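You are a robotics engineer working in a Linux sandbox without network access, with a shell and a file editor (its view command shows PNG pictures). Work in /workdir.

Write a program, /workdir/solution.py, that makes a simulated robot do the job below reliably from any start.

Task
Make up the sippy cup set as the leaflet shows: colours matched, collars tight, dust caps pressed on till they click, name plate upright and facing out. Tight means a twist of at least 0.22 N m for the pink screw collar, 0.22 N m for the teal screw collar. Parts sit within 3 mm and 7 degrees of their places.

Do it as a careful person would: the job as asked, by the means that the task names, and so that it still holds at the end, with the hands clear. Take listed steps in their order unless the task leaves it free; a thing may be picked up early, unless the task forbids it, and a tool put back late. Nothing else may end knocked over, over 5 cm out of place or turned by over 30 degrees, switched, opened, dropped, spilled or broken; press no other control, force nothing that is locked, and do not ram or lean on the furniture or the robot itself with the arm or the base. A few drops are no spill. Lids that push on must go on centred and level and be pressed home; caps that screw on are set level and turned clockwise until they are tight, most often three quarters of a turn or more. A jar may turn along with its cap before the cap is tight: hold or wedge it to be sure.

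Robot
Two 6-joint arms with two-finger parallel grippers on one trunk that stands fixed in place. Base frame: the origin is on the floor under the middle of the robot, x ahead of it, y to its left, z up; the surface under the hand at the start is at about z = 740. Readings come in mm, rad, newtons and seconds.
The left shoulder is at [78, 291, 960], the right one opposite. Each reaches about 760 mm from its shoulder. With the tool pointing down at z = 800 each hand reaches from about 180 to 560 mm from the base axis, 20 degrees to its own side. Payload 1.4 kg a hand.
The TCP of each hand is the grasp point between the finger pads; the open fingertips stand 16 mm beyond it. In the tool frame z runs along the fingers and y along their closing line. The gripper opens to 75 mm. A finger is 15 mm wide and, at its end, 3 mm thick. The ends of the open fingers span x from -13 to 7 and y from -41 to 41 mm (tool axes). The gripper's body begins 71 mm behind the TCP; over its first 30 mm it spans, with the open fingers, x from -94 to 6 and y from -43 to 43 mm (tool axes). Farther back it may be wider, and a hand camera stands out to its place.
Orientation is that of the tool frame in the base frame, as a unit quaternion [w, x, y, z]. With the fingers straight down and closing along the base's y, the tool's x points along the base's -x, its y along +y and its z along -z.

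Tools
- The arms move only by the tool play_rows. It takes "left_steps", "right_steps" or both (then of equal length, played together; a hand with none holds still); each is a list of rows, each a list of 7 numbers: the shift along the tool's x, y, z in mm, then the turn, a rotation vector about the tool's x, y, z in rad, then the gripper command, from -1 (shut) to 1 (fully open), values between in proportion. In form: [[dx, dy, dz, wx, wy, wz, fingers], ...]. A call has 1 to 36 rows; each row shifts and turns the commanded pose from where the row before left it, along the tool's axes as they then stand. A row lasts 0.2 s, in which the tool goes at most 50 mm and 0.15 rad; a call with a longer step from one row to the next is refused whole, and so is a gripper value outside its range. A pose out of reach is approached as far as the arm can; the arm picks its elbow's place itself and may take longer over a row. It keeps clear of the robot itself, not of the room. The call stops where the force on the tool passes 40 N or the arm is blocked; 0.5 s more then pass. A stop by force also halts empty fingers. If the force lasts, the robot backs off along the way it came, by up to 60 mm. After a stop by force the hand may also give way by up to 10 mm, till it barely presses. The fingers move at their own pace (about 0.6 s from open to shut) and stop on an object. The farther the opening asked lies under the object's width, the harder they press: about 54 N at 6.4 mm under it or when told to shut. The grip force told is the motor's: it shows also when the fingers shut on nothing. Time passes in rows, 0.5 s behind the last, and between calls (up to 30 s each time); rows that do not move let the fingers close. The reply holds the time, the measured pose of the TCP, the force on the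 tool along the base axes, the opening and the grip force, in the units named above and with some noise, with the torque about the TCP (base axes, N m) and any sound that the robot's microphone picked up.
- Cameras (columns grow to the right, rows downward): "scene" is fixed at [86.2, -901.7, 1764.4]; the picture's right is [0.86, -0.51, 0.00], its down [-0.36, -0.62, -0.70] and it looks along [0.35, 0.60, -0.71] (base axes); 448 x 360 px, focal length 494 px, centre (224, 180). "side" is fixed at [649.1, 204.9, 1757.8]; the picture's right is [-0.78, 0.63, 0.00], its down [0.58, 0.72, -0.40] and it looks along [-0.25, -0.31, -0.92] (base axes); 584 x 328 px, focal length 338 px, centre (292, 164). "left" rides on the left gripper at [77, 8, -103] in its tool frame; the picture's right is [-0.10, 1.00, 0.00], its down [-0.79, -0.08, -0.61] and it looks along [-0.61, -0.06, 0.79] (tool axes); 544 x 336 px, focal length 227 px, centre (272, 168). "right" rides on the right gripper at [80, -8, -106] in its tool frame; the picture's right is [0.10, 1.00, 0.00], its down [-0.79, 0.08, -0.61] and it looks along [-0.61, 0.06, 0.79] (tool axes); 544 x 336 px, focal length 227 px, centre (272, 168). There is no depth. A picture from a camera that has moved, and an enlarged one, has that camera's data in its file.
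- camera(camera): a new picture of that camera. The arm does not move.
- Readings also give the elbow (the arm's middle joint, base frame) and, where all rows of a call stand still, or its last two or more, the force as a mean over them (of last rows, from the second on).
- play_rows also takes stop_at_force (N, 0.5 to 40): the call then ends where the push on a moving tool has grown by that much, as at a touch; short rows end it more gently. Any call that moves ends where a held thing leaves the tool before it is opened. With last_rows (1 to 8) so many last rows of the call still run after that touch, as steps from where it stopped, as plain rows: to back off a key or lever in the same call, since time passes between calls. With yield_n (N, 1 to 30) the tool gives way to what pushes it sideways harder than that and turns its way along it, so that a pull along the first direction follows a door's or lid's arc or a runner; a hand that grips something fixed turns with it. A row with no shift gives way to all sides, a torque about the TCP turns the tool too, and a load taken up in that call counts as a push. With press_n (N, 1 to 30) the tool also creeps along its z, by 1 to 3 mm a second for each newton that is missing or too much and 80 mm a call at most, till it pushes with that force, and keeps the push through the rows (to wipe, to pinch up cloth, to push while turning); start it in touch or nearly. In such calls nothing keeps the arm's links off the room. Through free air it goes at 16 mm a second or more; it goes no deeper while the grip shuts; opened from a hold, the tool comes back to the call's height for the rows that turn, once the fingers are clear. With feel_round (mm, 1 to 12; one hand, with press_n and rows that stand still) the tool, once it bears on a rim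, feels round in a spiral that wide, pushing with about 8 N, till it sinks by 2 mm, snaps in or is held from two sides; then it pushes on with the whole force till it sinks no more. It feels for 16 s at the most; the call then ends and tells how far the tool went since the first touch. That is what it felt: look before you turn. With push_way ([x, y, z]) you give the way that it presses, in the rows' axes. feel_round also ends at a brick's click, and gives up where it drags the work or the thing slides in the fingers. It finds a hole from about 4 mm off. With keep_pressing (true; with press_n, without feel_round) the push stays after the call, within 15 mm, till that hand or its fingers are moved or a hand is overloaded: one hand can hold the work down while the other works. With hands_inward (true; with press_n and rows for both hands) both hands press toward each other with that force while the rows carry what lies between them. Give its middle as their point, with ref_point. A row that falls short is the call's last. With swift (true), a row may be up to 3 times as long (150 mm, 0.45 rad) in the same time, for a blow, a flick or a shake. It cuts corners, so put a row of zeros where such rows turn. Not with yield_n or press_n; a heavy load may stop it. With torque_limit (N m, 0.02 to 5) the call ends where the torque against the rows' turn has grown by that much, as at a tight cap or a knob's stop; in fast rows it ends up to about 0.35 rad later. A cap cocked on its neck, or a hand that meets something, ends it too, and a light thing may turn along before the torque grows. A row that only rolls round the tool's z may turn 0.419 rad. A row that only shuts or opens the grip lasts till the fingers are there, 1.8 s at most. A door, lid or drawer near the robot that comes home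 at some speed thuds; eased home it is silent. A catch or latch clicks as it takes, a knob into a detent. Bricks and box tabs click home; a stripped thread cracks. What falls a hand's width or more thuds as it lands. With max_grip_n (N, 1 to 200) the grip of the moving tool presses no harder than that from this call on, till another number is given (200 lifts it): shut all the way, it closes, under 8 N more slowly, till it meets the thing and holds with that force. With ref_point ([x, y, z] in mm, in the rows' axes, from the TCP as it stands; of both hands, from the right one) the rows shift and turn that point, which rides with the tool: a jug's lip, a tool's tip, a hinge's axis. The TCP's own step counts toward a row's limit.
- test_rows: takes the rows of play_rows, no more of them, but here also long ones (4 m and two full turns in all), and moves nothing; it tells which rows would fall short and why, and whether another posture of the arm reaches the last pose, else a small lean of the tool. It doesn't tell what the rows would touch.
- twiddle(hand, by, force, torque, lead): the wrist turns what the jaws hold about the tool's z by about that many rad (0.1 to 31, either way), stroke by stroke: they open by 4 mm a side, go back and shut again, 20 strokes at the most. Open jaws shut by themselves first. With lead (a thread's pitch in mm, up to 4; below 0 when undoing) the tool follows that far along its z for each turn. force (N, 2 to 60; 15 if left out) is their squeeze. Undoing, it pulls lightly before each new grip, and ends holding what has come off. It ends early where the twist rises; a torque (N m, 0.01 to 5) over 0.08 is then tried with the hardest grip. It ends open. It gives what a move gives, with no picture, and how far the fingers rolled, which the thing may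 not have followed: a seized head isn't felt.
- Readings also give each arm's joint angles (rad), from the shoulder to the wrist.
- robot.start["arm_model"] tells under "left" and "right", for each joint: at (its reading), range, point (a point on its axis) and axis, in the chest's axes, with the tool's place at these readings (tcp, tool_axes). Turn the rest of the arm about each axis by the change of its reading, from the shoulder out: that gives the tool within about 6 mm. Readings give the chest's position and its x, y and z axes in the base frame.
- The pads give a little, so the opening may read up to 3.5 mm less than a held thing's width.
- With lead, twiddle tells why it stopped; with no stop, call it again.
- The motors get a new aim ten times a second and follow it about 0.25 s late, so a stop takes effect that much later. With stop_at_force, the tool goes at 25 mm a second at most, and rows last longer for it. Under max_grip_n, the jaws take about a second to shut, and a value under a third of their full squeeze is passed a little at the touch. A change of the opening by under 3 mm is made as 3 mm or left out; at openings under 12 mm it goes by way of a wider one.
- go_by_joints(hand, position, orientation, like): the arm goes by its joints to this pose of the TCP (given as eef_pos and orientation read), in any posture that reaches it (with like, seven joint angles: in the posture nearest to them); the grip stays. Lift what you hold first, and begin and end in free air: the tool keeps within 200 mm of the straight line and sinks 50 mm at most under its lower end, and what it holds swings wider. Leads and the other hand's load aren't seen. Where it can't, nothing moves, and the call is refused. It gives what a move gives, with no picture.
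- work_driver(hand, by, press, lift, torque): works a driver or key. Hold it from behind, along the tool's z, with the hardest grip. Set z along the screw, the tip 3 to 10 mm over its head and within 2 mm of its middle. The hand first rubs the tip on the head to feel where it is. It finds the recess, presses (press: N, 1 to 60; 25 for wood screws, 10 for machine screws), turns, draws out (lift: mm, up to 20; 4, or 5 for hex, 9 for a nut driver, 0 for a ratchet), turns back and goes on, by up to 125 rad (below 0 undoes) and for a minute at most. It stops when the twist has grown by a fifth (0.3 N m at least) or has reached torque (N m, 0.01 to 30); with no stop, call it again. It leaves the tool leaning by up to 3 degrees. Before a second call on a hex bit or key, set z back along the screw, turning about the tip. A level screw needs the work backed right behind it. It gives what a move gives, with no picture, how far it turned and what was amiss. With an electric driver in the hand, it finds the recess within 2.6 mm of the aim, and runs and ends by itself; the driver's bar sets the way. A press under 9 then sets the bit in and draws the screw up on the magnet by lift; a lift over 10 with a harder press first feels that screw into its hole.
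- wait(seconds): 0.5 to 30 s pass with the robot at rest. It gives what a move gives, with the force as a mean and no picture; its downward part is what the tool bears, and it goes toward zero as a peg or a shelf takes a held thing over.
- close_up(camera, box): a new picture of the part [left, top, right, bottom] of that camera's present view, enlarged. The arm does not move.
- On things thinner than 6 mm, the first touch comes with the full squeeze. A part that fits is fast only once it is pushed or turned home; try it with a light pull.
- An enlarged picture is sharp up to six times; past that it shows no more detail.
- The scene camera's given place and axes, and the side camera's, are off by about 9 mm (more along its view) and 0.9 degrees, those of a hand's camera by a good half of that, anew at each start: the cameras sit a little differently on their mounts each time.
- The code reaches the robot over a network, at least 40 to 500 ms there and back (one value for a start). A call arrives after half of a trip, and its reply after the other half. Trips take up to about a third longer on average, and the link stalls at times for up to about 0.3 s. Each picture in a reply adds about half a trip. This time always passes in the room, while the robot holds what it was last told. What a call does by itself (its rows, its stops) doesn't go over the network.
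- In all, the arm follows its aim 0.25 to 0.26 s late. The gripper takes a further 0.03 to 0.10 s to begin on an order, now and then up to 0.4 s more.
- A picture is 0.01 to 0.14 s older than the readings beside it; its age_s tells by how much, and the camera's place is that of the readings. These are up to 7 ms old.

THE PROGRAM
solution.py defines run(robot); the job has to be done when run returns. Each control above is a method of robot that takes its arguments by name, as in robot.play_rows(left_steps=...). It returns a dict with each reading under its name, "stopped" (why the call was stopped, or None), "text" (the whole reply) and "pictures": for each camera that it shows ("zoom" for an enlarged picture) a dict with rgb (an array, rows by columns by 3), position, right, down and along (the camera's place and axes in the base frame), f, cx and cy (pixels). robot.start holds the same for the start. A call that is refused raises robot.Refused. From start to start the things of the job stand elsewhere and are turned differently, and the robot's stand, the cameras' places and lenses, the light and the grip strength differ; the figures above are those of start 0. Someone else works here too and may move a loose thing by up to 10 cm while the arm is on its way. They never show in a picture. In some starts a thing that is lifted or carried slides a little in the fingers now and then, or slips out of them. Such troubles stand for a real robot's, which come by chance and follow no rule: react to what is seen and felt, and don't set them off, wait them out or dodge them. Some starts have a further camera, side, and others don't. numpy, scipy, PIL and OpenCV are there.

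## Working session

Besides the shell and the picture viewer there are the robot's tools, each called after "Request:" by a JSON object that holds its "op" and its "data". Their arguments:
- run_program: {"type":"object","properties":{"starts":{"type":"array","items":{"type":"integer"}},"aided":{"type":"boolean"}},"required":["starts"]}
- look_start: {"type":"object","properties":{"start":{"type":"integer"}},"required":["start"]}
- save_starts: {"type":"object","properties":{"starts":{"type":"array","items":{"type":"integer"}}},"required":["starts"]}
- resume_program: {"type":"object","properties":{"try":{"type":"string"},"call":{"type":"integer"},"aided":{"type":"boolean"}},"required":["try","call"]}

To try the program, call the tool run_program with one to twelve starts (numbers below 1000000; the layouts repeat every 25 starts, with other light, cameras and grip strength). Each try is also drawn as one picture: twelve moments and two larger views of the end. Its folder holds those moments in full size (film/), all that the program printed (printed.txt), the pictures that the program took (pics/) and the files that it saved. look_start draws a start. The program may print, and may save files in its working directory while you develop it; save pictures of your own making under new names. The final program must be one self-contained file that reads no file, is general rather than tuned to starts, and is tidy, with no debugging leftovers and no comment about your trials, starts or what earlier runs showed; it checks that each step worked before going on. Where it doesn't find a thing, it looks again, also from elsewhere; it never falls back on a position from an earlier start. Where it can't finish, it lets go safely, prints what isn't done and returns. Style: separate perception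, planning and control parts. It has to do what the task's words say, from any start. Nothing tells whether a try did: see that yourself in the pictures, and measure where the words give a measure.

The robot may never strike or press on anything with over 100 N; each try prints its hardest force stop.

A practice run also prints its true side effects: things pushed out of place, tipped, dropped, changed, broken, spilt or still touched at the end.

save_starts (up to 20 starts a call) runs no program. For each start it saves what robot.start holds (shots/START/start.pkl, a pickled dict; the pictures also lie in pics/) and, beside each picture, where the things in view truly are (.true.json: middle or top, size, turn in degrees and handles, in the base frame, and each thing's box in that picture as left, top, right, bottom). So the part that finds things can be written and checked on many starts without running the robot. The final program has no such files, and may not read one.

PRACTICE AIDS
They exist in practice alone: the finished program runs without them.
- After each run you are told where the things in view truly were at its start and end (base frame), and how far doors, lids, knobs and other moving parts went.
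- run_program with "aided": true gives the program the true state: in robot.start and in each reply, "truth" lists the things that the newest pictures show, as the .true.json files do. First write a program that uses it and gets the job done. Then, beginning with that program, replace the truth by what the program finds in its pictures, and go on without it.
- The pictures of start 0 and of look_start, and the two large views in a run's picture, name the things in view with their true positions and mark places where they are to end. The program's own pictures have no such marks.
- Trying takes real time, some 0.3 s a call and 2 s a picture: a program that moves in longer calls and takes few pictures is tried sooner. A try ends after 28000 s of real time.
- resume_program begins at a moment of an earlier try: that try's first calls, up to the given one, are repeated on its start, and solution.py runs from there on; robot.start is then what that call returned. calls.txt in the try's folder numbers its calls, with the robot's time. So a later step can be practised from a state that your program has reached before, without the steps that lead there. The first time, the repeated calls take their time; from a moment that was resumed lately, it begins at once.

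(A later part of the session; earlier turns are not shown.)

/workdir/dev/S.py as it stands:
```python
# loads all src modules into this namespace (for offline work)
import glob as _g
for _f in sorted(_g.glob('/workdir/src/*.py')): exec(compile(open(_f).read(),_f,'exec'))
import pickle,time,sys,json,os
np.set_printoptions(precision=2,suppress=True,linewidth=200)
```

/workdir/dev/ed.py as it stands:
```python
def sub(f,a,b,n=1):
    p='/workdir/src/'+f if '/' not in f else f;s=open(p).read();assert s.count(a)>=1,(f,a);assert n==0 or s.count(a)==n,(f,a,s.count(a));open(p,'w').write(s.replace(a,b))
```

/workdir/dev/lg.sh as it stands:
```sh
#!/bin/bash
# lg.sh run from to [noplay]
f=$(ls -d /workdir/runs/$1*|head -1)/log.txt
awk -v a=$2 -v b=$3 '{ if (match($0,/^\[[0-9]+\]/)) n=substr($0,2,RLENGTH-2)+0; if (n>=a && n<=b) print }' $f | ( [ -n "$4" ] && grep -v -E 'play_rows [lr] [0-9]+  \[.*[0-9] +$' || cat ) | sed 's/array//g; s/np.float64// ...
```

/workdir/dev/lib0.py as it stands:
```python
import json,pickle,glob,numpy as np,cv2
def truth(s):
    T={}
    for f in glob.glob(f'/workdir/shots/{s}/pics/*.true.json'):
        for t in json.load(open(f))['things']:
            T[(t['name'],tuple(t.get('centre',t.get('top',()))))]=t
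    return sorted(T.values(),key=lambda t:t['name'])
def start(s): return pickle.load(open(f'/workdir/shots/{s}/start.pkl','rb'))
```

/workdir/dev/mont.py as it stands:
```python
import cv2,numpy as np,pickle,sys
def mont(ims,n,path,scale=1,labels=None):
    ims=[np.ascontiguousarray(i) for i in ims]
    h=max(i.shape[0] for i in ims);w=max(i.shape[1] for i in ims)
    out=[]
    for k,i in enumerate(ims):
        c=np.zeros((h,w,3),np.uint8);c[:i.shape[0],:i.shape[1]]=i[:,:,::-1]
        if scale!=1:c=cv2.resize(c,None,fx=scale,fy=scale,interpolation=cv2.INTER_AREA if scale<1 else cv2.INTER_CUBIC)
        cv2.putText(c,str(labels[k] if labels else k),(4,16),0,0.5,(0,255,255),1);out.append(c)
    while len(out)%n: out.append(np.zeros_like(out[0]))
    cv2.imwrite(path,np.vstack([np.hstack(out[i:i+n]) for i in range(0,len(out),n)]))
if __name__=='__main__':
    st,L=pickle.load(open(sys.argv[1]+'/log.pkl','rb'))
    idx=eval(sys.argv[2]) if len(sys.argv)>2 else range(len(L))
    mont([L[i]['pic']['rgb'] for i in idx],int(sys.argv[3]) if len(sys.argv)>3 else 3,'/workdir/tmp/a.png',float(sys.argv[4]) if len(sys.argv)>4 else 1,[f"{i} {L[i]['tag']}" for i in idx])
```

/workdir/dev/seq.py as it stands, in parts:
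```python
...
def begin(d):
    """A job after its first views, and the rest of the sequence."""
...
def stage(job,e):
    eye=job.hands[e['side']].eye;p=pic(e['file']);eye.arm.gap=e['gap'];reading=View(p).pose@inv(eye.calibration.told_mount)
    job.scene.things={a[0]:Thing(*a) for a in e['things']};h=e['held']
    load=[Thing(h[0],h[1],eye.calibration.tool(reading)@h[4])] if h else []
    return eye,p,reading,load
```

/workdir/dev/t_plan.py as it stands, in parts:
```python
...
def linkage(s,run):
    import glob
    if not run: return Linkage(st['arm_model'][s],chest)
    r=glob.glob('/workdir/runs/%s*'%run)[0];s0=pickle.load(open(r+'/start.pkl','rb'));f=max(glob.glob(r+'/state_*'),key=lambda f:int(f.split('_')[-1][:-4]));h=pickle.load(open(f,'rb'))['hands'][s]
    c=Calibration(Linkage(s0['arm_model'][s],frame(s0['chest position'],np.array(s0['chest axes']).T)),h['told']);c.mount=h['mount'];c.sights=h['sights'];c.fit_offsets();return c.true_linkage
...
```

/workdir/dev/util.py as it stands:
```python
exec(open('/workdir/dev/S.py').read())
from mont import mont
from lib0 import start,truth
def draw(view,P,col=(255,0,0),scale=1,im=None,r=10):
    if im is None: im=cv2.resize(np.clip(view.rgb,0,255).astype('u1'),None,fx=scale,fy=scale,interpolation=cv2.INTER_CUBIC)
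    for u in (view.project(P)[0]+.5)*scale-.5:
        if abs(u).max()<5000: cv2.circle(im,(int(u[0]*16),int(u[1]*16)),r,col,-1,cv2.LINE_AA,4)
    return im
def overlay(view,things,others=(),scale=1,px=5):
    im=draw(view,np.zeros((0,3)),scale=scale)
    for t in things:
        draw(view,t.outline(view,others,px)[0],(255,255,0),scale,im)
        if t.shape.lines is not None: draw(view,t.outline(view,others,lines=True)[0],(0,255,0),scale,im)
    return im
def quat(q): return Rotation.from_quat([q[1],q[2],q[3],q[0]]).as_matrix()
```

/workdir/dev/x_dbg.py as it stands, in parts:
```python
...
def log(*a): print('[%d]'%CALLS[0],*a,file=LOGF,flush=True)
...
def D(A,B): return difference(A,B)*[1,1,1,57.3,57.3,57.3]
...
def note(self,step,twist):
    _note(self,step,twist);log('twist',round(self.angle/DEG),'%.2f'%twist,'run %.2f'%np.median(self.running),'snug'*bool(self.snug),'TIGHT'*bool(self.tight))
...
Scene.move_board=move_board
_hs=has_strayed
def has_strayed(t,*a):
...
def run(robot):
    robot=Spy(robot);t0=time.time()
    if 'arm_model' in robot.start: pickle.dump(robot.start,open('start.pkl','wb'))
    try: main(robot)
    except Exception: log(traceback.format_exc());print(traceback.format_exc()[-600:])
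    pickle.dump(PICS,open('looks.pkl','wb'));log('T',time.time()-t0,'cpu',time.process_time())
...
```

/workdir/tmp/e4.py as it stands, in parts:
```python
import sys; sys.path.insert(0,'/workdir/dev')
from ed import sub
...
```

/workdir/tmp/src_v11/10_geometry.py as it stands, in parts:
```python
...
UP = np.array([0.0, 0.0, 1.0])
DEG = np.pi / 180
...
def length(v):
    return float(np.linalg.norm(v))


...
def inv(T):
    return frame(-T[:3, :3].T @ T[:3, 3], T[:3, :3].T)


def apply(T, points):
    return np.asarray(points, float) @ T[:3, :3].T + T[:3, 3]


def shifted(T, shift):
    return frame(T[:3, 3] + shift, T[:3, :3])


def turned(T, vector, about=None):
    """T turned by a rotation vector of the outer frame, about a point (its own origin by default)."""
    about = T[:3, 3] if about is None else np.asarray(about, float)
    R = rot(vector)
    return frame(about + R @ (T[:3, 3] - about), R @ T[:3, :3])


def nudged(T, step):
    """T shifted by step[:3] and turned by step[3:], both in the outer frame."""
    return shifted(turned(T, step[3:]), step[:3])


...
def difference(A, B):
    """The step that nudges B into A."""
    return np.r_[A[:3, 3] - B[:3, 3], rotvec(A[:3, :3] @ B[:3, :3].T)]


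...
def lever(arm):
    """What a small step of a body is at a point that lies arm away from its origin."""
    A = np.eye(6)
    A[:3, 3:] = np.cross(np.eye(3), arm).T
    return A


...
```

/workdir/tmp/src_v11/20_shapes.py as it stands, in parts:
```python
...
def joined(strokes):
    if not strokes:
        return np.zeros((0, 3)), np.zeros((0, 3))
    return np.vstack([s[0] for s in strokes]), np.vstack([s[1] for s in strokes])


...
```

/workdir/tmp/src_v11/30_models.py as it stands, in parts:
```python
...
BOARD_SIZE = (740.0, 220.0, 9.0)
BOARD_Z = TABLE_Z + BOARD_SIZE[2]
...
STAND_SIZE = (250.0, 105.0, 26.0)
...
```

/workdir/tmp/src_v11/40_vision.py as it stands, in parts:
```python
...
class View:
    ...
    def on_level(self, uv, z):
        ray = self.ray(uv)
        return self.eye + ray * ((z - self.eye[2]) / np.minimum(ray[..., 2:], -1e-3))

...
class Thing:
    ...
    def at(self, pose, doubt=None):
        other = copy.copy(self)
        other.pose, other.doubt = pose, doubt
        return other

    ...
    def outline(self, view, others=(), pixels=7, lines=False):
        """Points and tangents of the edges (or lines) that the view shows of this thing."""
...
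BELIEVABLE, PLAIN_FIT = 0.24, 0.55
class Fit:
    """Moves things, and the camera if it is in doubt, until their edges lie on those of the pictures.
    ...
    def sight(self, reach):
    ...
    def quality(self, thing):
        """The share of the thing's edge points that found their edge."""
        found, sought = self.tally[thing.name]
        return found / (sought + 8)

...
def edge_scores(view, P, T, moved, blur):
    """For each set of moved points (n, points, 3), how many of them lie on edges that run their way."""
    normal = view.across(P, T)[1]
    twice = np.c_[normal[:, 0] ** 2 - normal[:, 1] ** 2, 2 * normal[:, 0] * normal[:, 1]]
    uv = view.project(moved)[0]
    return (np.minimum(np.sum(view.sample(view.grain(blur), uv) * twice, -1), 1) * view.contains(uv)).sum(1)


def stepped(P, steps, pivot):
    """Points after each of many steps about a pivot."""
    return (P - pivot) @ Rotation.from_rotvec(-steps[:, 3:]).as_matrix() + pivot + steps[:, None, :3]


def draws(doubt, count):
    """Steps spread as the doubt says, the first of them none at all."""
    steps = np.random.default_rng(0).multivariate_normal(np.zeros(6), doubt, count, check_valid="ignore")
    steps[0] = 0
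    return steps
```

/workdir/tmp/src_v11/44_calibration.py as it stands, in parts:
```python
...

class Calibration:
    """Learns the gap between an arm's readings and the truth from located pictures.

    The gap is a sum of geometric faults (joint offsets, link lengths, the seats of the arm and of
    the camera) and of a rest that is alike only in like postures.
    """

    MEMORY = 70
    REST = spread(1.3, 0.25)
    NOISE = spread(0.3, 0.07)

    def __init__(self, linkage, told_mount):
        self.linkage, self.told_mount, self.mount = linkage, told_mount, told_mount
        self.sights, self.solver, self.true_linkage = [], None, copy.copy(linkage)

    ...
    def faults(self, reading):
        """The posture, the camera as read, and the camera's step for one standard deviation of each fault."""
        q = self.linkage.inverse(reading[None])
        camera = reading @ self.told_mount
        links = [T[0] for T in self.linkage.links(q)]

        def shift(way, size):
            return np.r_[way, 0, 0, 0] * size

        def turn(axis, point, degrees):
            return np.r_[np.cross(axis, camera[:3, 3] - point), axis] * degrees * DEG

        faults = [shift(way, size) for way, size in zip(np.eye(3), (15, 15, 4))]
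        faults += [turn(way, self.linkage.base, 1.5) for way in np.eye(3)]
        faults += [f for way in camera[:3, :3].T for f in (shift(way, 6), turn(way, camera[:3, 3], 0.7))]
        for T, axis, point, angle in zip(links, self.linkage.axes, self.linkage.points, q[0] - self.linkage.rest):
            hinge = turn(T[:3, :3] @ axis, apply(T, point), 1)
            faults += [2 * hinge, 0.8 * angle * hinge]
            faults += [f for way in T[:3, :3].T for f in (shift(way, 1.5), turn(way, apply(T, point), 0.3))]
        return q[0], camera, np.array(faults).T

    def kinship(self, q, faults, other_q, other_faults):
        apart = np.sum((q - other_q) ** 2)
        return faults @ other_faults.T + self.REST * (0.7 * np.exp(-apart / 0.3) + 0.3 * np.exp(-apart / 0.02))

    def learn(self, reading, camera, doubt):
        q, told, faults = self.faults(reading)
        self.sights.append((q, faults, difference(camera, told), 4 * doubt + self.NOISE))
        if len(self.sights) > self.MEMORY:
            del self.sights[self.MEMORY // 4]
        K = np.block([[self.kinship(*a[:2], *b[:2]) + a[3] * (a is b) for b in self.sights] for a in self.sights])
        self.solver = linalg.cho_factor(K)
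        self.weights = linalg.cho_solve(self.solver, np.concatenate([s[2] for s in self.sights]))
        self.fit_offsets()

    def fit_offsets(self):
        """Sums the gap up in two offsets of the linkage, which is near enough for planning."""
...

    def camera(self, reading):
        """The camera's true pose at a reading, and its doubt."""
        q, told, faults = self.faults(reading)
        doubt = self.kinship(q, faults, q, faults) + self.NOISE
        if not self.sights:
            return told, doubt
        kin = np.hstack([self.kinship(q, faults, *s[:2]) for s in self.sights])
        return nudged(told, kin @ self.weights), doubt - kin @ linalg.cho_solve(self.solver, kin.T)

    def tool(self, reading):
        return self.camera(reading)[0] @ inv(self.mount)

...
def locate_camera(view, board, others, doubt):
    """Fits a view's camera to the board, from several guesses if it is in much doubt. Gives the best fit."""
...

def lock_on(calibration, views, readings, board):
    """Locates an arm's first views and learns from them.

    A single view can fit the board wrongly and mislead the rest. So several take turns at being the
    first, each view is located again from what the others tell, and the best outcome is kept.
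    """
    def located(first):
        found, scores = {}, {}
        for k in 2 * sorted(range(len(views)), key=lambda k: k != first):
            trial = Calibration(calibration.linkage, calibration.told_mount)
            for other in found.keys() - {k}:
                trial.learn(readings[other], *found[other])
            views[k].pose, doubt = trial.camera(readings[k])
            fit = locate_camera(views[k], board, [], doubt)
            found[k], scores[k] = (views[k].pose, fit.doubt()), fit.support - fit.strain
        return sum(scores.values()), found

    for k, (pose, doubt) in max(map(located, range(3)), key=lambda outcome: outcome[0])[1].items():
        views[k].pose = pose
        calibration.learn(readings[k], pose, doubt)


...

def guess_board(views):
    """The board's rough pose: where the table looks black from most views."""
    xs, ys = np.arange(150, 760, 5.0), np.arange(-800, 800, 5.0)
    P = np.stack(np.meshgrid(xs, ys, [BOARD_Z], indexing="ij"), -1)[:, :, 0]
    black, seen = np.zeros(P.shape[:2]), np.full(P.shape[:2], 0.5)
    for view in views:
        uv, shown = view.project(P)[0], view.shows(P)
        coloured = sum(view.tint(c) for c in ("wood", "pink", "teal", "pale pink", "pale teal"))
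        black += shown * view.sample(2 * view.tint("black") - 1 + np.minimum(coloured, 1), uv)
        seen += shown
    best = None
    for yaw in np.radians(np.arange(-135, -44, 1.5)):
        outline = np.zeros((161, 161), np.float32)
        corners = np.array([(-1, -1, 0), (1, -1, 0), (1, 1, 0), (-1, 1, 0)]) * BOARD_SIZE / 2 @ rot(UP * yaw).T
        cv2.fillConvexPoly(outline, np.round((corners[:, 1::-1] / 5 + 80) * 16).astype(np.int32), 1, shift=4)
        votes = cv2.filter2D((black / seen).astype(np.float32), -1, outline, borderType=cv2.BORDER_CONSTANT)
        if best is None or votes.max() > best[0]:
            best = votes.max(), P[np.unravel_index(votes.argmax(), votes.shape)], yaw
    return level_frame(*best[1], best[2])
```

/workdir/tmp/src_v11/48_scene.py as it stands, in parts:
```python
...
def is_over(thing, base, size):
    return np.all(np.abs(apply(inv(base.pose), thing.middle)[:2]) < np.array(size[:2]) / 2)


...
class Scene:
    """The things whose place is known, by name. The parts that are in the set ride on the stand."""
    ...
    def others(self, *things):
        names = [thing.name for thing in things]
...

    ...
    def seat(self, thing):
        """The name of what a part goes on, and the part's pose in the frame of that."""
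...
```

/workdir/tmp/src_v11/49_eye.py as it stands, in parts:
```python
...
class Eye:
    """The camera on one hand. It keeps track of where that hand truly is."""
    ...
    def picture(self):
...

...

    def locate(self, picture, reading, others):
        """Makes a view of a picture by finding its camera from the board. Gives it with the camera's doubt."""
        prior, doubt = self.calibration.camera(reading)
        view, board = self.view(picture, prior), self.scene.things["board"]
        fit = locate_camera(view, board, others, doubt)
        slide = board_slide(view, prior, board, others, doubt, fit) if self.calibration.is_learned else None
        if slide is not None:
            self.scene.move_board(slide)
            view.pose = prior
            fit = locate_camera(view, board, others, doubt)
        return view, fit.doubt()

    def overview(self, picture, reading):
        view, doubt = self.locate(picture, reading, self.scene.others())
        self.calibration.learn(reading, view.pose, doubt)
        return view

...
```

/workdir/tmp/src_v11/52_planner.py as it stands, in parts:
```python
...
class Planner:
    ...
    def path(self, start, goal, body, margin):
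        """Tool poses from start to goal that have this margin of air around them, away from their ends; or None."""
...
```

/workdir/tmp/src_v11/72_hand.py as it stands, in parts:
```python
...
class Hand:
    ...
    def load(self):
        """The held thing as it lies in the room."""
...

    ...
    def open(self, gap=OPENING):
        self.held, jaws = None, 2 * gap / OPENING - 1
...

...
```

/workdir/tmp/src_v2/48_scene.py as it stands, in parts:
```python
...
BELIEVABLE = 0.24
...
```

```bash
cd /workdir; cat > dev/t_b4.py <<'E'
from util import *
R=pickle.load(open('/workdir/tmp/b3_0.pkl','rb'))+pickle.load(open('/workdir/tmp/b3_1.pkl','rb'))
ok=[r for r in R if '214' not in r[0]]
A=np.array([r[2:] for r in ok],float)
np.set_printoptions(precision=2)
pc=[0,.1,1,5,25,50,75,95,99,99.9,100]
print(pc)
for n,x in (('blur',A[:,1]),('err',A[:,2]),('err/blur',A[:,2]/A[:,1]),('maha',A[:,3]),('board q',A[:,4]/(A[:,5]+8)),('board n',A[:,5]),('land q',A[:,6]/(A[:,7]+8)),('land n',A[:,7]),('all q',(A[:,4]+A[:,6])/(A[:,5]+A[:,7]+8)),('grid',A[:,8])): print(n,np.percentile(x,pc))
print('suspicious')
for r in R:
    q=(r[6]+r[8])/(r[7]+r[9]+8)
    if (q<.3 or r[4]>7 or r[5]>50) and not('214' in r[0] and r[1]>200): print(r[0],r[1],int(r[2]),'blur %.1f err %.1f maha %.0f board %.0f/%.0f land %.0f/%.0f grid %.0f'%r[3:],'q %.2f'%q)
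E
dev/py t_b4.py | head -90
```

```text
[0, 0.1, 1, 5, 25, 50, 75, 95, 99, 99.9, 100]
blur [ 0.7   0.74  0.87  1.    1.32  1.74  2.43  3.97  7.53 12.73 14.51]
err [ 0.03  0.1   0.18  0.33  0.66  1.01  1.48  2.63  4.74  9.22 16.45]
err/blur [0.02 0.05 0.11 0.19 0.38 0.55 0.79 1.28 1.82 2.71 3.04]
maha [ 0.06  0.12  0.19  0.42  1.11  2.1   3.73  7.92 13.94 35.19 41.34]
board q [0.   0.   0.26 0.48 0.62 0.71 0.77 0.83 0.86 0.87 0.88]
board n [  0.     0.    13.    22.    41.    55.    71.   122.   188.   211.85 228.  ]
land q [0.   0.   0.14 0.23 0.37 0.44 0.51 0.6  0.66 0.69 0.73]
land n [  0.     0.    34.   109.   220.   298.   379.   451.8  507.   532.23 539.  ]
all q [0.   0.12 0.22 0.31 0.44 0.51 0.57 0.65 0.71 0.8  0.85]
grid [  0.     0.     1.52   6.34  32.29  53.17  79.59 123.01 152.42 193.42 227.68]
suspicious
037_start200 245 1 blur 9.9 err 7.2 maha 1 board 81/94 land 61/156 grid 33 q 0.55
037_start200 663 1 blur 2.8 err 1.3 maha 7 board 20/34 land 43/204 grid 8 q 0.25
037_start200 666 1 blur 1.3 err 0.9 maha 4 board 36/59 land 98/380 grid 22 q 0.30
037_start200 949 1 blur 3.2 err 2.1 maha 4 board 14/18 land 62/359 grid 3 q 0.20
037_start200 960 1 blur 3.7 err 1.6 maha 2 board 21/31 land 89/391 grid 42 q 0.26
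037_start200 1035 1 blur 3.9 err 1.4 maha 2 board 35/55 land 93/397 grid 21 q 0.28
037_start202 595 1 blur 2.3 err 0.5 maha 5 board 17/19 land 39/230 grid 5 q 0.22
037_start202 629 1 blur 2.0 err 1.3 maha 4 board 16/18 land 54/212 grid 4 q 0.29
037_start202 674 1 blur 3.0 err 2.6 maha 5 board 16/19 land 88/389 grid 6 q 0.25
037_start202 962 1 blur 3.0 err 1.6 maha 1 board 16/18 land 96/358 grid 2 q 0.29
037_start202 1044 1 blur 2.5 err 0.0 maha 3 board 49/64 land 49/298 grid 43 q 0.26
037_start204 162 1 blur 10.5 err 8.1 maha 4 board 55/70 land 104/283 grid 65 q 0.44
037_start206 188 0 blur 2.2 err 0.6 maha 0 board 16/29 land 65/253 grid 3 q 0.28
037_start206 571 1 blur 2.1 err 1.5 maha 3 board 23/26 land 35/199 grid 5 q 0.25
037_start206 605 1 blur 2.0 err 1.3 maha 1 board 22/26 land 46/196 grid 5 q 0.30
037_start206 640 1 blur 2.8 err 2.3 maha 4 board 18/31 land 106/421 grid 42 q 0.27
037_start206 933 1 blur 3.0 err 2.7 maha 3 board 28/37 land 103/407 grid 20 q 0.29
037_start206 1100 1 blur 3.6 err 2.6 maha 10 board 10/11 land 76/311 grid 0 q 0.26
037_start206 1105 1 blur 3.2 err 3.0 maha 8 board 10/11 land 71/321 grid 0 q 0.24
037_start206 1114 1 blur 3.1 err 4.8 maha 8 board 11/13 land 76/339 grid 5 q 0.24
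037_start208 29 1 blur 12.5 err 8.6 maha 2 board 52/67 land 153/351 grid 33 q 0.48
037_start208 784 1 blur 3.6 err 1.4 maha 2 board 38/50 land 66/341 grid 44 q 0.26
037_start208 848 1 blur 2.8 err 0.5 maha 1 board 7/9 land 47/319 grid 1 q 0.16
037_start208 852 1 blur 2.2 err 0.9 maha 2 board 5/5 land 69/293 grid 1 q 0.24
037_start208 857 1 blur 2.5 err 0.9 maha 3 board 0/1 land 60/304 grid 1 q 0.19
037_start208 860 1 blur 2.1 err 1.6 maha 2 board 0/0 land 65/314 grid 1 q 0.20
037_start208 863 1 blur 1.9 err 1.3 maha 1 board 1/3 land 62/313 grid 3 q 0.20
037_start208 866 1 blur 1.6 err 0.5 maha 1 board 0/0 land 60/288 grid 3 q 0.20
037_start208 878 1 blur 2.8 err 1.0 maha 5 board 7/10 land 97/412 grid 6 q 0.24
037_start222 136 1 blur 11.3 err 10.8 maha 3 board 72/97 land 141/263 grid 18 q 0.58
037_start222 468 1 blur 2.0 err 1.8 maha 3 board 34/54 land 45/212 grid 5 q 0.29
037_start222 773 1 blur 3.0 err 2.0 maha 4 board 28/35 land 86/354 grid 35 q 0.29
037_start222 779 1 blur 3.0 err 1.0 maha 2 board 16/20 land 57/313 grid 4 q 0.21
038_start210 28 1 blur 12.8 err 9.2 maha 3 board 56/72 land 175/414 grid 50 q 0.47
038_start210 144 1 blur 12.6 err 8.6 maha 1 board 81/108 land 169/349 grid 26 q 0.54
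038_start210 436 1 blur 1.8 err 1.5 maha 4 board 43/57 land 92/400 grid 37 q 0.29
038_start210 502 1 blur 1.3 err 0.8 maha 4 board 41/57 land 94/402 grid 35 q 0.29
038_start210 537 1 blur 3.2 err 1.2 maha 3 board 16/18 land 47/224 grid 5 q 0.25
038_start210 722 1 blur 2.6 err 1.3 maha 5 board 42/62 land 70/366 grid 19 q 0.26
038_start210 747 1 blur 3.0 err 1.0 maha 1 board 36/41 land 85/374 grid 39 q 0.28
038_start210 777 1 blur 2.7 err 0.5 maha 1 board 75/106 land 46/329 grid 36 q 0.27
038_start210 810 1 blur 3.7 err 0.6 maha 0 board 36/47 land 99/400 grid 38 q 0.30
038_start212 539 1 blur 5.2 err 3.1 maha 9 board 16/19 land 37/196 grid 3 q 0.24
038_start212 573 1 blur 2.8 err 2.5 maha 9 board 17/21 land 37/201 grid 3 q 0.23
038_start212 605 1 blur 2.3 err 1.3 maha 2 board 14/21 land 27/198 grid 2 q 0.18
038_start212 608 1 blur 2.6 err 1.5 maha 1 board 39/43 land 84/400 grid 36 q 0.27
038_start212 634 1 blur 2.9 err 1.4 maha 2 board 19/24 land 39/206 grid 5 q 0.24
038_start212 668 1 blur 2.9 err 2.5 maha 3 board 14/19 land 98/376 grid 4 q 0.28
038_start212 1012 1 blur 2.4 err 1.6 maha 3 board 12/16 land 69/363 grid 1 q 0.21
038_start212 1077 1 blur 2.7 err 0.6 maha 1 board 57/102 land 45/307 grid 29 q 0.24
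038_start215 696 1 blur 2.9 err 0.9 maha 2 board 18/20 land 78/319 grid 10 q 0.28
038_start217 352 1 blur 1.0 err 0.4 maha 2 board 44/60 land 25/163 grid 6 q 0.30
038_start217 640 1 blur 2.0 err 0.2 maha 2 board 19/25 land 47/199 grid 8 q 0.29
038_start217 1086 1 blur 2.8 err 1.5 maha 3 board 74/106 land 57/333 grid 35 q 0.29
038_start219 533 1 blur 2.2 err 0.7 maha 4 board 18/19 land 33/221 grid 2 q 0.20
038_start219 572 1 blur 2.0 err 1.9 maha 4 board 17/19 land 51/231 grid 3 q 0.26
038_start219 605 1 blur 2.9 err 2.7 maha 8 board 16/21 land 102/386 grid 4 q 0.28
038_start219 932 1 blur 2.8 err 1.6 maha 2 board 31/37 land 93/395 grid 10 q 0.28
038_start219 953 1 blur 3.4 err 1.3 maha 4 board 49/73 land 65/369 grid 31 q 0.25
038_start219 956 1 blur 2.2 err 1.2 maha 4 board 56/82 land 57/332 grid 30 q 0.27
038_start219 962 1 blur 1.3 err 0.5 maha 1 board 52/80 land 51/299 grid 23 q 0.27
038_start219 966 1 blur 2.4 err 1.6 maha 3 board 42/67 land 43/288 grid 27 q 0.23
038_start219 977 1 blur 1.2 err 1.1 maha 5 board 43/66 land 62/295 grid 27 q 0.28
038_start219 1038 0 blur 2.0 err 3.7 maha 13 board 19/39 land 63/336 grid 7 q 0.21
038_start219 1209 1 blur 1.5 err 2.2 maha 10 board 48/55 land 65/355 grid 29 q 0.27
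038_start221 68 1 blur 10.8 err 8.0 maha 3 board 36/41 land 224/412 grid 25 q 0.56
038_start221 273 1 blur 1.2 err 0.7 maha 2 board 31/42 land 81/329 grid 15 q 0.29
038_start221 279 1 blur 1.1 err 0.8 maha 2 board 36/52 land 75/330 grid 14 q 0.28
038_start221 398 0 blur 2.4 err 0.2 maha 0 board 12/29 land 67/230 grid 10 q 0.29
038_start221 491 1 blur 4.8 err 3.8 maha 9 board 18/19 land 45/218 grid 5 q 0.26
038_start221 521 1 blur 2.4 err 0.7 maha 5 board 17/19 land 41/222 grid 5 q 0.23
038_start221 587 1 blur 2.1 err 0.5 maha 1 board 18/20 land 39/237 grid 7 q 0.22
038_start221 990 1 blur 2.4 err 1.3 maha 4 board 48/62 land 47/299 grid 57 q 0.26
037_start201 383 1 blur 6.3 err 8.9 maha 7 board 30/40 land 138/309 grid 4 q 0.47
037_start201 493 1 blur 4.6 err 3.9 maha 11 board 18/21 land 54/218 grid 3 q 0.29
037_start201 528 1 blur 3.5 err 2.9 maha 12 board 29/36 land 40/214 grid 6 q 0.27
037_start201 562 1 blur 2.2 err 2.0 maha 8 board 28/34 land 45/206 grid 7 q 0.29
037_start201 626 1 blur 2.3 err 2.4 maha 7 board 30/38 land 114/459 grid 42 q 0.29
```

```bash
cd /workdir; dev/py t_b4.py | grep -E "start214" | head -14; grep -n "locate_camera\|board_slide\|move_board\|is_learned\|\.sights\|is_over\|\.locate(" src/*.py dev/x_dbg.py; sed -n 1,110p src/10_geometry.py; cat src/00_head.py; cat dev/ed.py
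```

```text
038_start214 46 1 blur 9.3 err 12.2 maha 4 board 5/29 land 26/358 grid 15 q 0.08
038_start214 54 1 blur 2.0 err 1.1 maha 1 board 1/20 land 23/346 grid 14 q 0.06
038_start214 60 1 blur 1.6 err 0.1 maha 0 board 1/17 land 23/336 grid 14 q 0.07
038_start214 68 1 blur 1.7 err 0.6 maha 1 board 4/12 land 18/301 grid 12 q 0.07
038_start214 73 1 blur 2.8 err 23.6 maha 281 board 59/68 land 175/382 grid 47 q 0.51
038_start214 102 1 blur 4.8 err 11.1 maha 31 board 27/35 land 100/230 grid 59 q 0.47
038_start214 170 1 blur 2.4 err 3.3 maha 18 board 29/35 land 21/236 grid 40 q 0.18
src/44_calibration.py:18:        self.sights, self.solver, self.true_linkage = [], None, copy.copy(linkage)
src/44_calibration.py:21:    def is_learned(self):
src/44_calibration.py:22:        return len(self.sights) > 8
src/44_calibration.py:51:        self.sights.append((q, faults, difference(camera, told), 4 * doubt + self.NOISE))
src/44_calibration.py:52:        if len(self.sights) > self.MEMORY:
src/44_calibration.py:53:            del self.sights[self.MEMORY // 4]
src/44_calibration.py:54:        K = np.block([[self.kinship(*a[:2], *b[:2]) + a[3] * (a is b) for b in self.sights] for a in self.sights])
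src/44_calibration.py:56:        self.weights = linalg.cho_solve(self.solver, np.concatenate([s[2] for s in self.sights]))
src/44_calibration.py:61:        readings = self.linkage.forward(np.array([sight[0] for sight in self.sights]))
src/44_calibration.py:62:        tools = [nudged(T @ self.told_mount, sight[2]) @ inv(self.mount) for T, sight in zip(readings, self.sights)]
src/44_calibration.py:74:        if not self.sights:
src/44_calibration.py:76:        kin = np.hstack([self.kinship(q, faults, *s[:2]) for s in self.sights])
src/44_calibration.py:108:def locate_camera(view, board, others, doubt):
src/44_calibration.py:141:            fit = locate_camera(views[k], board, [], doubt)
src/44_calibration.py:150:def board_slide(view, prior, board, others, doubt, fit):
src/44_calibration.py:156:    loose = locate_camera(view, board, others, doubt + offset @ spread((7, 7, 0), (0, 0, 1)) @ offset.T)
src/48_scene.py:18:def is_over(thing, base, size):
src/48_scene.py:73:        return stand is not thing and is_over(thing, stand, STAND_SIZE)
src/48_scene.py:75:    def move_board(self, motion):
src/48_scene.py:78:        for thing in [thing for thing in self.others() if is_over(thing, board, BOARD_SIZE)]:
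src/49_eye.py:38:        fit = locate_camera(view, board, others, doubt)
src/49_eye.py:39:        slide = board_slide(view, prior, board, others, doubt, fit) if self.calibration.is_learned else None
src/49_eye.py:41:            self.scene.move_board(slide)
src/49_eye.py:43:            fit = locate_camera(view, board, others, doubt)
src/49_eye.py:47:        view, doubt = self.locate(picture, reading, self.scene.others())
src/49_eye.py:76:        view, doubt = self.locate(self.picture(), self.arm.reading, scene.others() + load)
dev/x_dbg.py:84:_mb=Scene.move_board
dev/x_dbg.py:85:def move_board(self,m):
dev/x_dbg.py:87:Scene.move_board=move_board
dev/x_dbg.py:114:        c=h.eye.calibration;S['hands'][s]=dict(balance=h.eye.balance,told=c.told_mount,mount=c.mount,sights=c.sights,solver=c.solver,weights=getattr(c,'weights',None),fix=h.eye.fix,aim=h.arm.aim,sag=h.arm.sag,jaws=h.arm.jaws,parked=h.parked)
dev/x_dbg.py:121:        d=S['hands'][s];c=h.eye.calibration;h.eye.balance=d['balance'];c.told_mount=d['told'];c.mount=d['mount'];c.sights=d['sights'];c.solver=d['solver'];c.weights=d['weights'];h.eye.fix=d['fix'];h.arm.aim=d['aim'];h.arm.jaws=d['jaws'];h.arm.sag=d['sag'];h.parked=d['parked']
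# ======================================================================
# Geometry. Lengths are mm, angles rad, poses 4x4 matrices.
# ======================================================================

UP = np.array([0.0, 0.0, 1.0])
DEG = np.pi / 180


def unit(v):
    v = np.asarray(v, float)
    return v / (np.linalg.norm(v, axis=-1, keepdims=True) + 1e-12)


def length(v):
    return float(np.linalg.norm(v))


def wrap(angle, period=2 * np.pi):
    return (angle + period / 2) % period - period / 2


def rot(vector):
    return cv2.Rodrigues(np.array(vector, float))[0]


def rotvec(R):
    return Rotation.from_matrix(R).as_rotvec()


def rot_between(a, b):
    """The smallest rotation that takes direction a to direction b."""
    a, b = unit(a), unit(b)
    axis = np.cross(a, b)
    if length(axis) < 1e-6 and a @ b < 0:
        axis = np.cross(a, [0.6, 0.8, 0.01]) * 1e-9
    return rot(axis / (length(axis) + 1e-30) * np.arctan2(length(axis), a @ b))


def angle_between(a, b):
    return float(np.arccos(np.clip(unit(a) @ unit(b), -1, 1)))


def frame(p=(0, 0, 0), R=None):
    T = np.eye(4)
    T[:3, 3] = p
    if R is not None:
        T[:3, :3] = R
    return T


def level_frame(x, y, z, yaw=0.0):
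    return frame((x, y, z), rot(UP * yaw))


def inv(T):
    return frame(-T[:3, :3].T @ T[:3, 3], T[:3, :3].T)


def apply(T, points):
    return np.asarray(points, float) @ T[:3, :3].T + T[:3, 3]


def shifted(T, shift):
    return frame(T[:3, 3] + shift, T[:3, :3])


def turned(T, vector, about=None):
    """T turned by a rotation vector of the outer frame, about a point (its own origin by default)."""
    about = T[:3, 3] if about is None else np.asarray(about, float)
    R = rot(vector)
    return frame(about + R @ (T[:3, 3] - about), R @ T[:3, :3])


def nudged(T, step):
    """T shifted by step[:3] and turned by step[3:], both in the outer frame."""
    return shifted(turned(T, step[3:]), step[:3])


def unspun(T, like):
    """T turned about its own z so that it differs least from a like pose."""
    return frame(T[:3, 3], rot_between(like[:3, 2], T[:3, 2]) @ like[:3, :3])


def difference(A, B):
    """The step that nudges B into A."""
    return np.r_[A[:3, 3] - B[:3, 3], rotvec(A[:3, :3] @ B[:3, :3].T)]


def heading(T):
    return float(np.arctan2(T[1, 0], T[0, 0]))


def lean(T):
    return angle_between(T[:3, 2], UP)


def between(A, B, share):
    return nudged(A, share * difference(B, A))


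def lever(arm):
    """What a small step of a body is at a point that lies arm away from its origin."""
    A = np.eye(6)
    A[:3, 3:] = np.cross(np.eye(3), arm).T
    return A


def pointing(position, yaw, tilt):
    """A tool pose with the fingers down, tilted outward and then yawed."""
    return frame(position, rot(UP * yaw) @ rot([0, -tilt, 0]) @ np.diag([-1.0, 1.0, -1.0]))
"""Makes up the sippy cup set as its leaflet shows."""

import collections
import contextlib
import copy
import functools
import itertools
import re

import cv2
import numpy as np
from scipy import linalg, ndimage
from scipy.spatial.transform import Rotation
def sub(f,a,b,n=1):
    p='/workdir/src/'+f if '/' not in f else f;s=open(p).read();assert s.count(a)>=1,(f,a);assert n==0 or s.count(a)==n,(f,a,s.count(a));open(p,'w').write(s.replace(a,b))
```

```bash
cd /workdir; cat > tmp/e1.py <<'E'
import sys;sys.path.insert(0,'/workdir/dev')
from ed import sub
f='44_calibration.py'
sub(f,'''class Calibration:
    """Learns the gap between an arm's readings and the truth from located pictures.

    The gap is a sum of geometric faults (joint offsets, link lengths, the seats of the arm and of
    the camera) and of a rest that is alike only in like postures.
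    """
''','''# An arm's joint angles, the camera's step for one standard deviation of each fault, and the board's slides so far.
Posture = collections.namedtuple("Posture", "q faults slides")
Sight = collections.namedtuple("Sight", "posture gap doubt")


class Calibration:
    """Learns the gap between an arm's readings and the truth from located pictures. All places count from the board.

    The gap is a sum of geometric faults (joint offsets, link lengths, the seats of the arm and of
    the camera), of the slides that the board has made, and of a rest that is alike only in like postures.
    """
''')
sub(f,'''        self.sights, self.solver, self.true_linkage = [], None, copy.copy(linkage)

    @property
    def is_learned(self):
        return len(self.sights) > 8

    def faults(self, reading):
        """The posture, the camera as read, and the camera's step for one standard deviation of each fault."""
''','''        self.sights, self.solver, self.true_linkage, self.slides = [], None, copy.copy(linkage), 0

    def posture(self, reading):
''')
sub(f,'''        faults = [shift(way, size) for way, size in zip(np.eye(3), (15, 15, 4))]
        faults += [turn(way, self.linkage.base, 1.5) for way in np.eye(3)]
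''','''        faults = [turn(way, self.linkage.base, 1.5) for way in np.eye(3)]
        faults += [shift(way, size) for way, size in zip(np.eye(3), (15, 15, 4))]
''')
sub(f,'''        return q[0], camera, np.array(faults).T

    def kinship(self, q, faults, other_q, other_faults):
        apart = np.sum((q - other_q) ** 2)
        return faults @ other_faults.T + self.REST * (0.7 * np.exp(-apart / 0.3) + 0.3 * np.exp(-apart / 0.02))

    def learn(self, reading, camera, doubt):
        q, told, faults = self.faults(reading)
        self.sights.append((q, faults, difference(camera, told), 4 * doubt + self.NOISE))
        if len(self.sights) > self.MEMORY:
            del self.sights[self.MEMORY // 4]
        K = np.block([[self.kinship(*a[:2], *b[:2]) + a[3] * (a is b) for b in self.sights] for a in self.sights])
        self.solver = linalg.cho_factor(K)
        self.weights = linalg.cho_solve(self.solver, np.concatenate([s[2] for s in self.sights]))
        self.fit_offsets()
''','''        return Posture(q[0], np.array(faults).T, self.slides)

    def kinship(self, a, b):
        """The covariance of the gaps in two postures. A slide is half as big as the level faults of the arm's seat."""
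        apart = np.sum((a.q - b.q) ** 2)
        slides = min(a.slides, b.slides) * a.faults[:, 2:5] @ b.faults[:, 2:5].T / 4
        return a.faults @ b.faults.T + slides + self.REST * (0.7 * np.exp(-apart / 0.3) + 0.3 * np.exp(-apart / 0.02))

    def learn(self, reading, camera, doubt):
        sights, gap = self.sights, difference(camera, reading @ self.told_mount)
        sights.append(Sight(self.posture(reading), gap, 4 * doubt + self.NOISE))
        if len(sights) > self.MEMORY:
            del sights[self.MEMORY // 4]
        K = np.block([[self.kinship(a.posture, b.posture) + a.doubt * (a is b) for b in sights] for a in sights])
        self.solver = linalg.cho_factor(K)
        self.weights = linalg.cho_solve(self.solver, np.concatenate([sight.gap for sight in sights]))
        self.fit_offsets()
''')
sub(f,'''np.array([sight[0] for sight in self.sights]))
        tools = [nudged(T @ self.told_mount, sight[2]) @''','''np.array([sight.posture.q for sight in self.sights]))
        tools = [nudged(T @ self.told_mount, sight.gap) @''')
sub(f,'''    def camera(self, reading):
        """The camera's true pose at a reading, and its doubt."""
        q, told, faults = self.faults(reading)
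        doubt = self.kinship(q, faults, q, faults) + self.NOISE
        if not self.sights:
            return told, doubt
        kin = np.hstack([self.kinship(q, faults, *s[:2]) for s in self.sights])
''','''    def camera(self, reading, slid=False):
        """The camera's true pose at a reading, and its doubt, which is greater if the board may just have slid."""
        told, posture = reading @ self.told_mount, self.posture(reading)._replace(slides=self.slides + slid)
        doubt = self.kinship(posture, posture) + self.NOISE
        if not self.sights:
            return told, doubt
        kin = np.hstack([self.kinship(posture, sight.posture) for sight in self.sights])
''')
s=open('/workdir/src/'+f).read()
a=s.index('def locate_camera');b=s.index('def lock_on')
s=s[:a]+'''def locate_camera(view, prior, doubt, board, landmarks=(), others=()):
    """Fits a view's camera to the board, and gives that fit.

    A camera in much doubt is first fitted from several guesses, with landmarks that tell the board's squares apart.
    """
    def fitted(guess, things, reach):
        view.pose = guess
        return Fit([view], things, others, doubt, {"camera": prior}).run(reach), view.pose

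    view.pose = prior
    offset = lever(view.on_level(view.centre * [1, 0.5], BOARD_Z) - view.eye)
    blur = np.sqrt(np.trace((offset @ doubt @ offset.T)[:3, :3]))
    if blur < 4:
        return fitted(prior, [board], max(1.5 * blur, 4))[0]
    ground, steps = [board] + [thing.at(thing.pose) for thing in landmarks], draws(doubt, 2500)
    P, T = joined([thing.outline(view, others, 12) for thing in ground])
    likely = np.argsort(-edge_scores(view, P, T, stepped(P, -steps, view.eye), 3.0))[:8] if len(P) else []
    fits = [fitted(nudged(prior, steps[i]), ground, min(1.5 * blur, 14)) for i in (0, *likely)]
    return fitted(max(fits, key=lambda entry: entry[0].support - entry[0].strain)[1], [board], 4)[0]


'''+s[b:]
a=s.index('def board_slide');b=s.index('def guess_board')
s=s[:a]+s[b:]
open('/workdir/src/'+f,'w').write(s)
sub(f,'''            views[k].pose, doubt = trial.camera(readings[k])
            fit = locate_camera(views[k], board, [], doubt)
''','''            fit = locate_camera(views[k], *trial.camera(readings[k]), board)
''')
f='48_scene.py'
sub(f,'''def is_over(thing, base, size):
    return np.all(np.abs(apply(inv(base.pose), thing.middle)[:2]) < np.array(size[:2]) / 2)


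''','')
sub(f,'''        return stand is not thing and is_over(thing, stand, STAND_SIZE)

    def move_board(self, motion):
        """Notes that the board has slid, with all that is on it."""
        board = self.things["board"]
        for thing in [thing for thing in self.others() if is_over(thing, board, BOARD_SIZE)]:
            thing.pose = motion @ thing.pose
''','''        return stand is not thing and np.all(2 * np.abs(apply(inv(stand.pose), thing.middle)[:2]) < STAND_SIZE[:2])
''')
f='49_eye.py'
s=open('/workdir/src/'+f).read()
a=s.index('    def locate(');b=s.index('    def overview')
s=s[:a]+'''    def locate(self, picture, reading, load=()):
        """Makes a view of a picture by finding its camera from the board. Gives it with the camera's doubt.

        Where the board plainly is not where it was expected, it has slid. Where it is not made out, the motors count.
        """
        board, view = self.scene.things["board"], self.view(picture, reading @ self.calibration.mount)
        known = board, self.scene.others(board), [*self.scene.others(), *load]
        prior, doubt = self.calibration.camera(reading)
        fit = locate_camera(view, prior, doubt, *known)
        if fit.quality(board) < PLAIN_FIT:
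            far_view = copy.copy(view)
            far = locate_camera(far_view, *self.calibration.camera(reading, slid=True), *known)
            if far.quality(board) > PLAIN_FIT and far.support > 1.3 * fit.support + 5:
                self.calibration.slides += 1
                view, fit = far_view, far
        if fit.quality(board) < BELIEVABLE:
            view.pose = prior
            return view, doubt
        return view, fit.doubt()

'''+s[b:]
open('/workdir/src/'+f,'w').write(s)
sub(f,'self.locate(picture, reading, self.scene.others())','self.locate(picture, reading)')
sub(f,'self.locate(self.picture(), self.arm.reading, scene.others() + load)','self.locate(self.picture(), self.arm.reading, load)')
f='/workdir/dev/x_dbg.py'
s=open(f).read()
a=s.index('_mb=Scene.move_board');b=s.index('_hs=has_strayed')
s=s[:a]+'''_loc=Eye.locate
def locate(self,picture,reading,*a):
    n=self.calibration.slides;prior=self.calibration.camera(reading)[0];v,d=_loc(self,picture,reading,*a)
    if self.calibration.slides>n: log('MISHAP(no) board slid',self.arm.side,D(v.pose,prior))
    elif np.array_equal(v.pose,prior): log('board not made out')
    return v,d
Eye.locate=locate
'''+s[b:]
s=s.replace("sights=c.sights,solver","sights=[(tuple(x[0]),*x[1:]) for x in c.sights],slides=c.slides,solver").replace("c.sights=d['sights'];","c.slides=d.get('slides',0);c.sights=[Sight(Posture(*x[0]),*x[1:]) if len(x)==3 else Sight(Posture(x[0],x[1][:,[3,4,5,0,1,2,*range(6,x[1].shape[1])]],0),*x[2:]) for x in d['sights']];")
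open(f,'w').write(s)
E
python3 tmp/e1.py; awk 'length>120' src/*.py; grep -n "def joined" -A4 src/20_shapes.py
cat > dev/t_b5.py <<'E'
# closed-loop replay of Eye.locate. args: part, mode (plain / slide / rough), runs
from seq import *
part,mode=int(sys.argv[1]),sys.argv[2]
ds=[d for p in sys.argv[3:] for d in sorted(G.glob(f'/workdir/runs/{p}*'))]
for d in ds[part::2] if part>=0 else ds:
    job,Sq=begin(d);rng=np.random.default_rng(1);t0=time.time();errs=[];note=[];nb=0
    for i,e in enumerate(Sq):
        eye,p,reading,load=stage(job,e);c=eye.calibration
        if mode=='slide' and i>len(Sq)//3: reading=turned(shifted(reading,[7,-9,0]),UP*.5*DEG,[480,0,0])
        if mode=='big' and i>len(Sq)//3: reading=turned(shifted(reading,[-14,12,0]),-UP*1*DEG,[480,0,0])
        load=[t.at(c.tool(reading)@e['held'][4]) for t in load]
        n=c.slides;prior=c.camera(reading)[0];v,doubt=eye.locate(p,reading,load)
        off=lever(v.on_level(v.centre*[1,.5],BOARD_Z)-v.eye);err=length((off@difference(v.pose,e['pose']))[:3]);errs.append(err)
        none=np.array_equal(v.pose,prior);nb+=none
        if err>4 or c.slides>n: note.append('%d%s:%.0f%s%s'%(e['call'],e['side'][0],err,'S'*(c.slides>n),'N'*none))
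        c.learn(reading,v.pose,doubt)
    print(os.path.basename(d),len(Sq),'t %.0f'%(time.time()-t0),'err',np.percentile(errs,[50,95,100]),'none',nb,' '.join(note[:25]),flush=True)
E
dev/py t_b5.py -1 plain 038_start214 037_start263
```

```text
22:def joined(strokes):
23-    if not strokes:
24-        return np.zeros((0, 3)), np.zeros((0, 3))
25-    return np.vstack([s[0] for s in strokes]), np.vstack([s[1] for s in strokes])
26-
038_start214 244 t 93 err [ 0.51  3.63 22.31] none 1 46l:22 54l:22 60l:22 68l:21N 357l:4 800l:20 925l:20 956l:20
037_start263 392 t 169 err [ 0.74  8.35 12.52] none 6 29l:9 31l:7 35l:4 37l:6 39l:7N 44r:5 52r:5 55l:4 57l:9 61l:5 63l:7 65l:10 110l:7 112l:7 116l:6 118l:5 120l:6N 125r:5 133r:4 138l:8 144l:4 146l:8 191l:7 193l:7 197l:6
```

```bash
cd /workdir; W=170 dev/lg.sh 038_start214 796 803 noplay; W=170 dev/lg.sh 038_start214 921 927 noplay;W=170 dev/lg.sh 038_start214 953 958 noplay; (dev/py t_b5.py 0 plain 037_start20 037_start222 038 > tmp/b5_0.txt 2>&1 &); timeout 570 dev/py t_b5.py 1 plain 037_start20 037_start222 038 > tmp/b5_1.txt 2>&1; cat tmp/b5_[01].txt
```

```text
[796] look r dtool [-2.3 4 1.3] | plate 0.75 [-0.3 -0.6 -0.1 0 -1.7 -0.1] [491.5 -254.1 761.1] | stand 0.68 [-0.5 -1.4 -0 ]
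[796] sits plate True [0.2 0.7 -0.1 0 -1.7 -0.1]
[796] DONE plate clock 1475.9
[796] STEP cap_on pink
[796] > travel 'right' [207.5 -412.7 1000 ]
[797] > approach 'left' 'pink cap' 3 42 0 0 [601  114.4 749 ] 0
[797] > travel 'left' [600.7 159.9 813.2]
[800] MISHAPno board slid [8.9 5.7 0 0 0 0.4]
[801] look l dtool [0.6 -0.1 -3.9] | pink cap 0.52 [-1.4 -19.3 0 0 0 4.3] [607.4 101.5 749 ]
[801] ! approach the pink cap lies differently
[801] MISHAP the pink cap lies differently
[801] > withdraw -
[801] > withdraw -
[801] FAILED cap_on pink clock 1493.0
[801] STEP cap_on pink
[801] > survey 
[801] > travel 'left' [318.6 263.5 981.8]
[921] > approach 'left' 'pink cap' 3 42 0 0 [597.4 110.5 749 ] 0
[922] > travel 'left' [595.6 156  813.2]
[925] MISHAPno board slid [11.4 9.1 0 0 0 0.3]
[926] MISHAPno strayed teal cup
[926] look l dtool [0.3 -0 -0.4] | pink cap 0.51 [-1.4 -19.6 0.1 0 0 -7 ] [606.4 100.7 749.1]
[926] ! approach something has been moved
[926] MISHAP something has been moved
[926] > withdraw -
[926] > withdraw -
[926] > survey 
[926] > travel 'left' [318.6 263.7 981.6]
[953] > approach 'left' 'pink cap' 3 42 0 0 [597.8 112.3 749 ] 0
[954] > travel 'left' [604.1 157.4 813.2]
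[956] MISHAPno board slid [13.8 6.4 0 0 0 0.3]
[957] look l dtool [0.1 -0 -1.5] | pink cap 0.53 [-1.1 -18.9 0 0 0 -0.7] [609.7 100.4 749 ]
[957] ! approach the pink cap lies differently
[957] MISHAP the pink cap lies differently
[957] > withdraw -
[957] > withdraw -
[957] FAILED cap_on pink clock 1865.8
[957] > withdraw -
[957] > withdraw -
[957] > travel 'left' [252.8 437.7 1001.4]
[958] T 3028.4621243476868 cpu 368.141945097
037_start200 183 t 53 err [1.05 2.22 3.75] none 0 
037_start202 188 t 40 err [0.5  1.48 2.86] none 0 
037_start204 200 t 37 err [0.43 1.48 3.32] none 0 
037_start206 184 t 57 err [0.8  3.89 6.48] none 0 505r:5 770r:4 800r:4 838r:4 1100l:5 1105l:5 1114l:6 1123l:6 1128l:5
037_start208 169 t 71 err [0.58 1.56 2.72] none 5 
037_start222 155 t 33 err [0.77 1.94 2.89] none 0 
038_start211 199 t 53 err [0.43 1.29 3.04] none 0 
038_start214 244 t 94 err [ 0.51  3.63 22.31] none 1 46l:22 54l:22 60l:22 68l:21N 357l:4 800l:20 925l:20 956l:20
038_start216 175 t 32 err [0.45 1.42 2.45] none 0 
038_start218 163 t 38 err [0.49 1.52 2.74] none 0 
038_start220 174 t 36 err [0.45 1.18 2.09] none 0 
037_start201 204 t 58 err [0.59 2.89 7.15] none 0 357l:4 366l:5 373l:5 379l:4 383l:7
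037_start203 187 t 66 err [0.7  2.38 3.71] none 0 407l:1S
037_start205 205 t 86 err [0.78 3.34 6.55] none 0 269l:4S 485l:4 1227l:5 1231l:5 1249l:6 1253l:7 1260l:4S 1299r:4
037_start207 177 t 41 err [0.36 1.44 2.08] none 0 
037_start209 208 t 47 err [0.46 2.01 3.59] none 0 
038_start210 150 t 31 err [0.48 1.57 2.95] none 0 
038_start212 193 t 61 err [0.7  2.31 3.44] none 0 
038_start215 156 t 30 err [0.53 1.45 2.25] none 0 
038_start217 188 t 66 err [0.51 1.5  2.83] none 0 
038_start219 192 t 47 err [0.82 2.61 3.87] none 0 121r:0S
```

```bash
cd /workdir; pgrep -fa t_b5; tail -n 3 tmp/b5_1.txt
(timeout 550 dev/py t_b5.py -1 slide 038_start21[0-2] 038_start215 > tmp/b5_0.txt 2>&1 &); timeout 560 dev/py t_b5.py -1 big 038_start21[0-2] 038_start215 > tmp/b5_1.txt 2>&1; cat tmp/b5_[01].txt
```

```text
038_start215 156 t 30 err [0.53 1.45 2.25] none 0 
038_start217 188 t 66 err [0.51 1.5  2.83] none 0 
038_start219 192 t 47 err [0.82 2.61 3.87] none 0 121r:0S
038_start210 150 t 31 err [0.48 1.53 3.01] none 0 266r:1S
038_start211 199 t 50 err [0.44 1.33 3.04] none 0 408l:0S 439r:0S
038_start212 193 t 61 err [0.66 2.35 3.45] none 0 334r:1S 374l:1S
038_start215 156 t 29 err [0.52 1.35 2.33] none 0 296r:0S
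038_start210 150 t 31 err [0.49 1.42 2.91] none 0 266r:1S
038_start211 199 t 51 err [0.42 1.28 3.04] none 0 408l:0S 439r:0S
038_start212 193 t 62 err [0.75 2.47 3.74] none 0 334r:1S 374l:2S
038_start215 156 t 28 err [0.5  1.37 2.1 ] none 0 296r:0S
```

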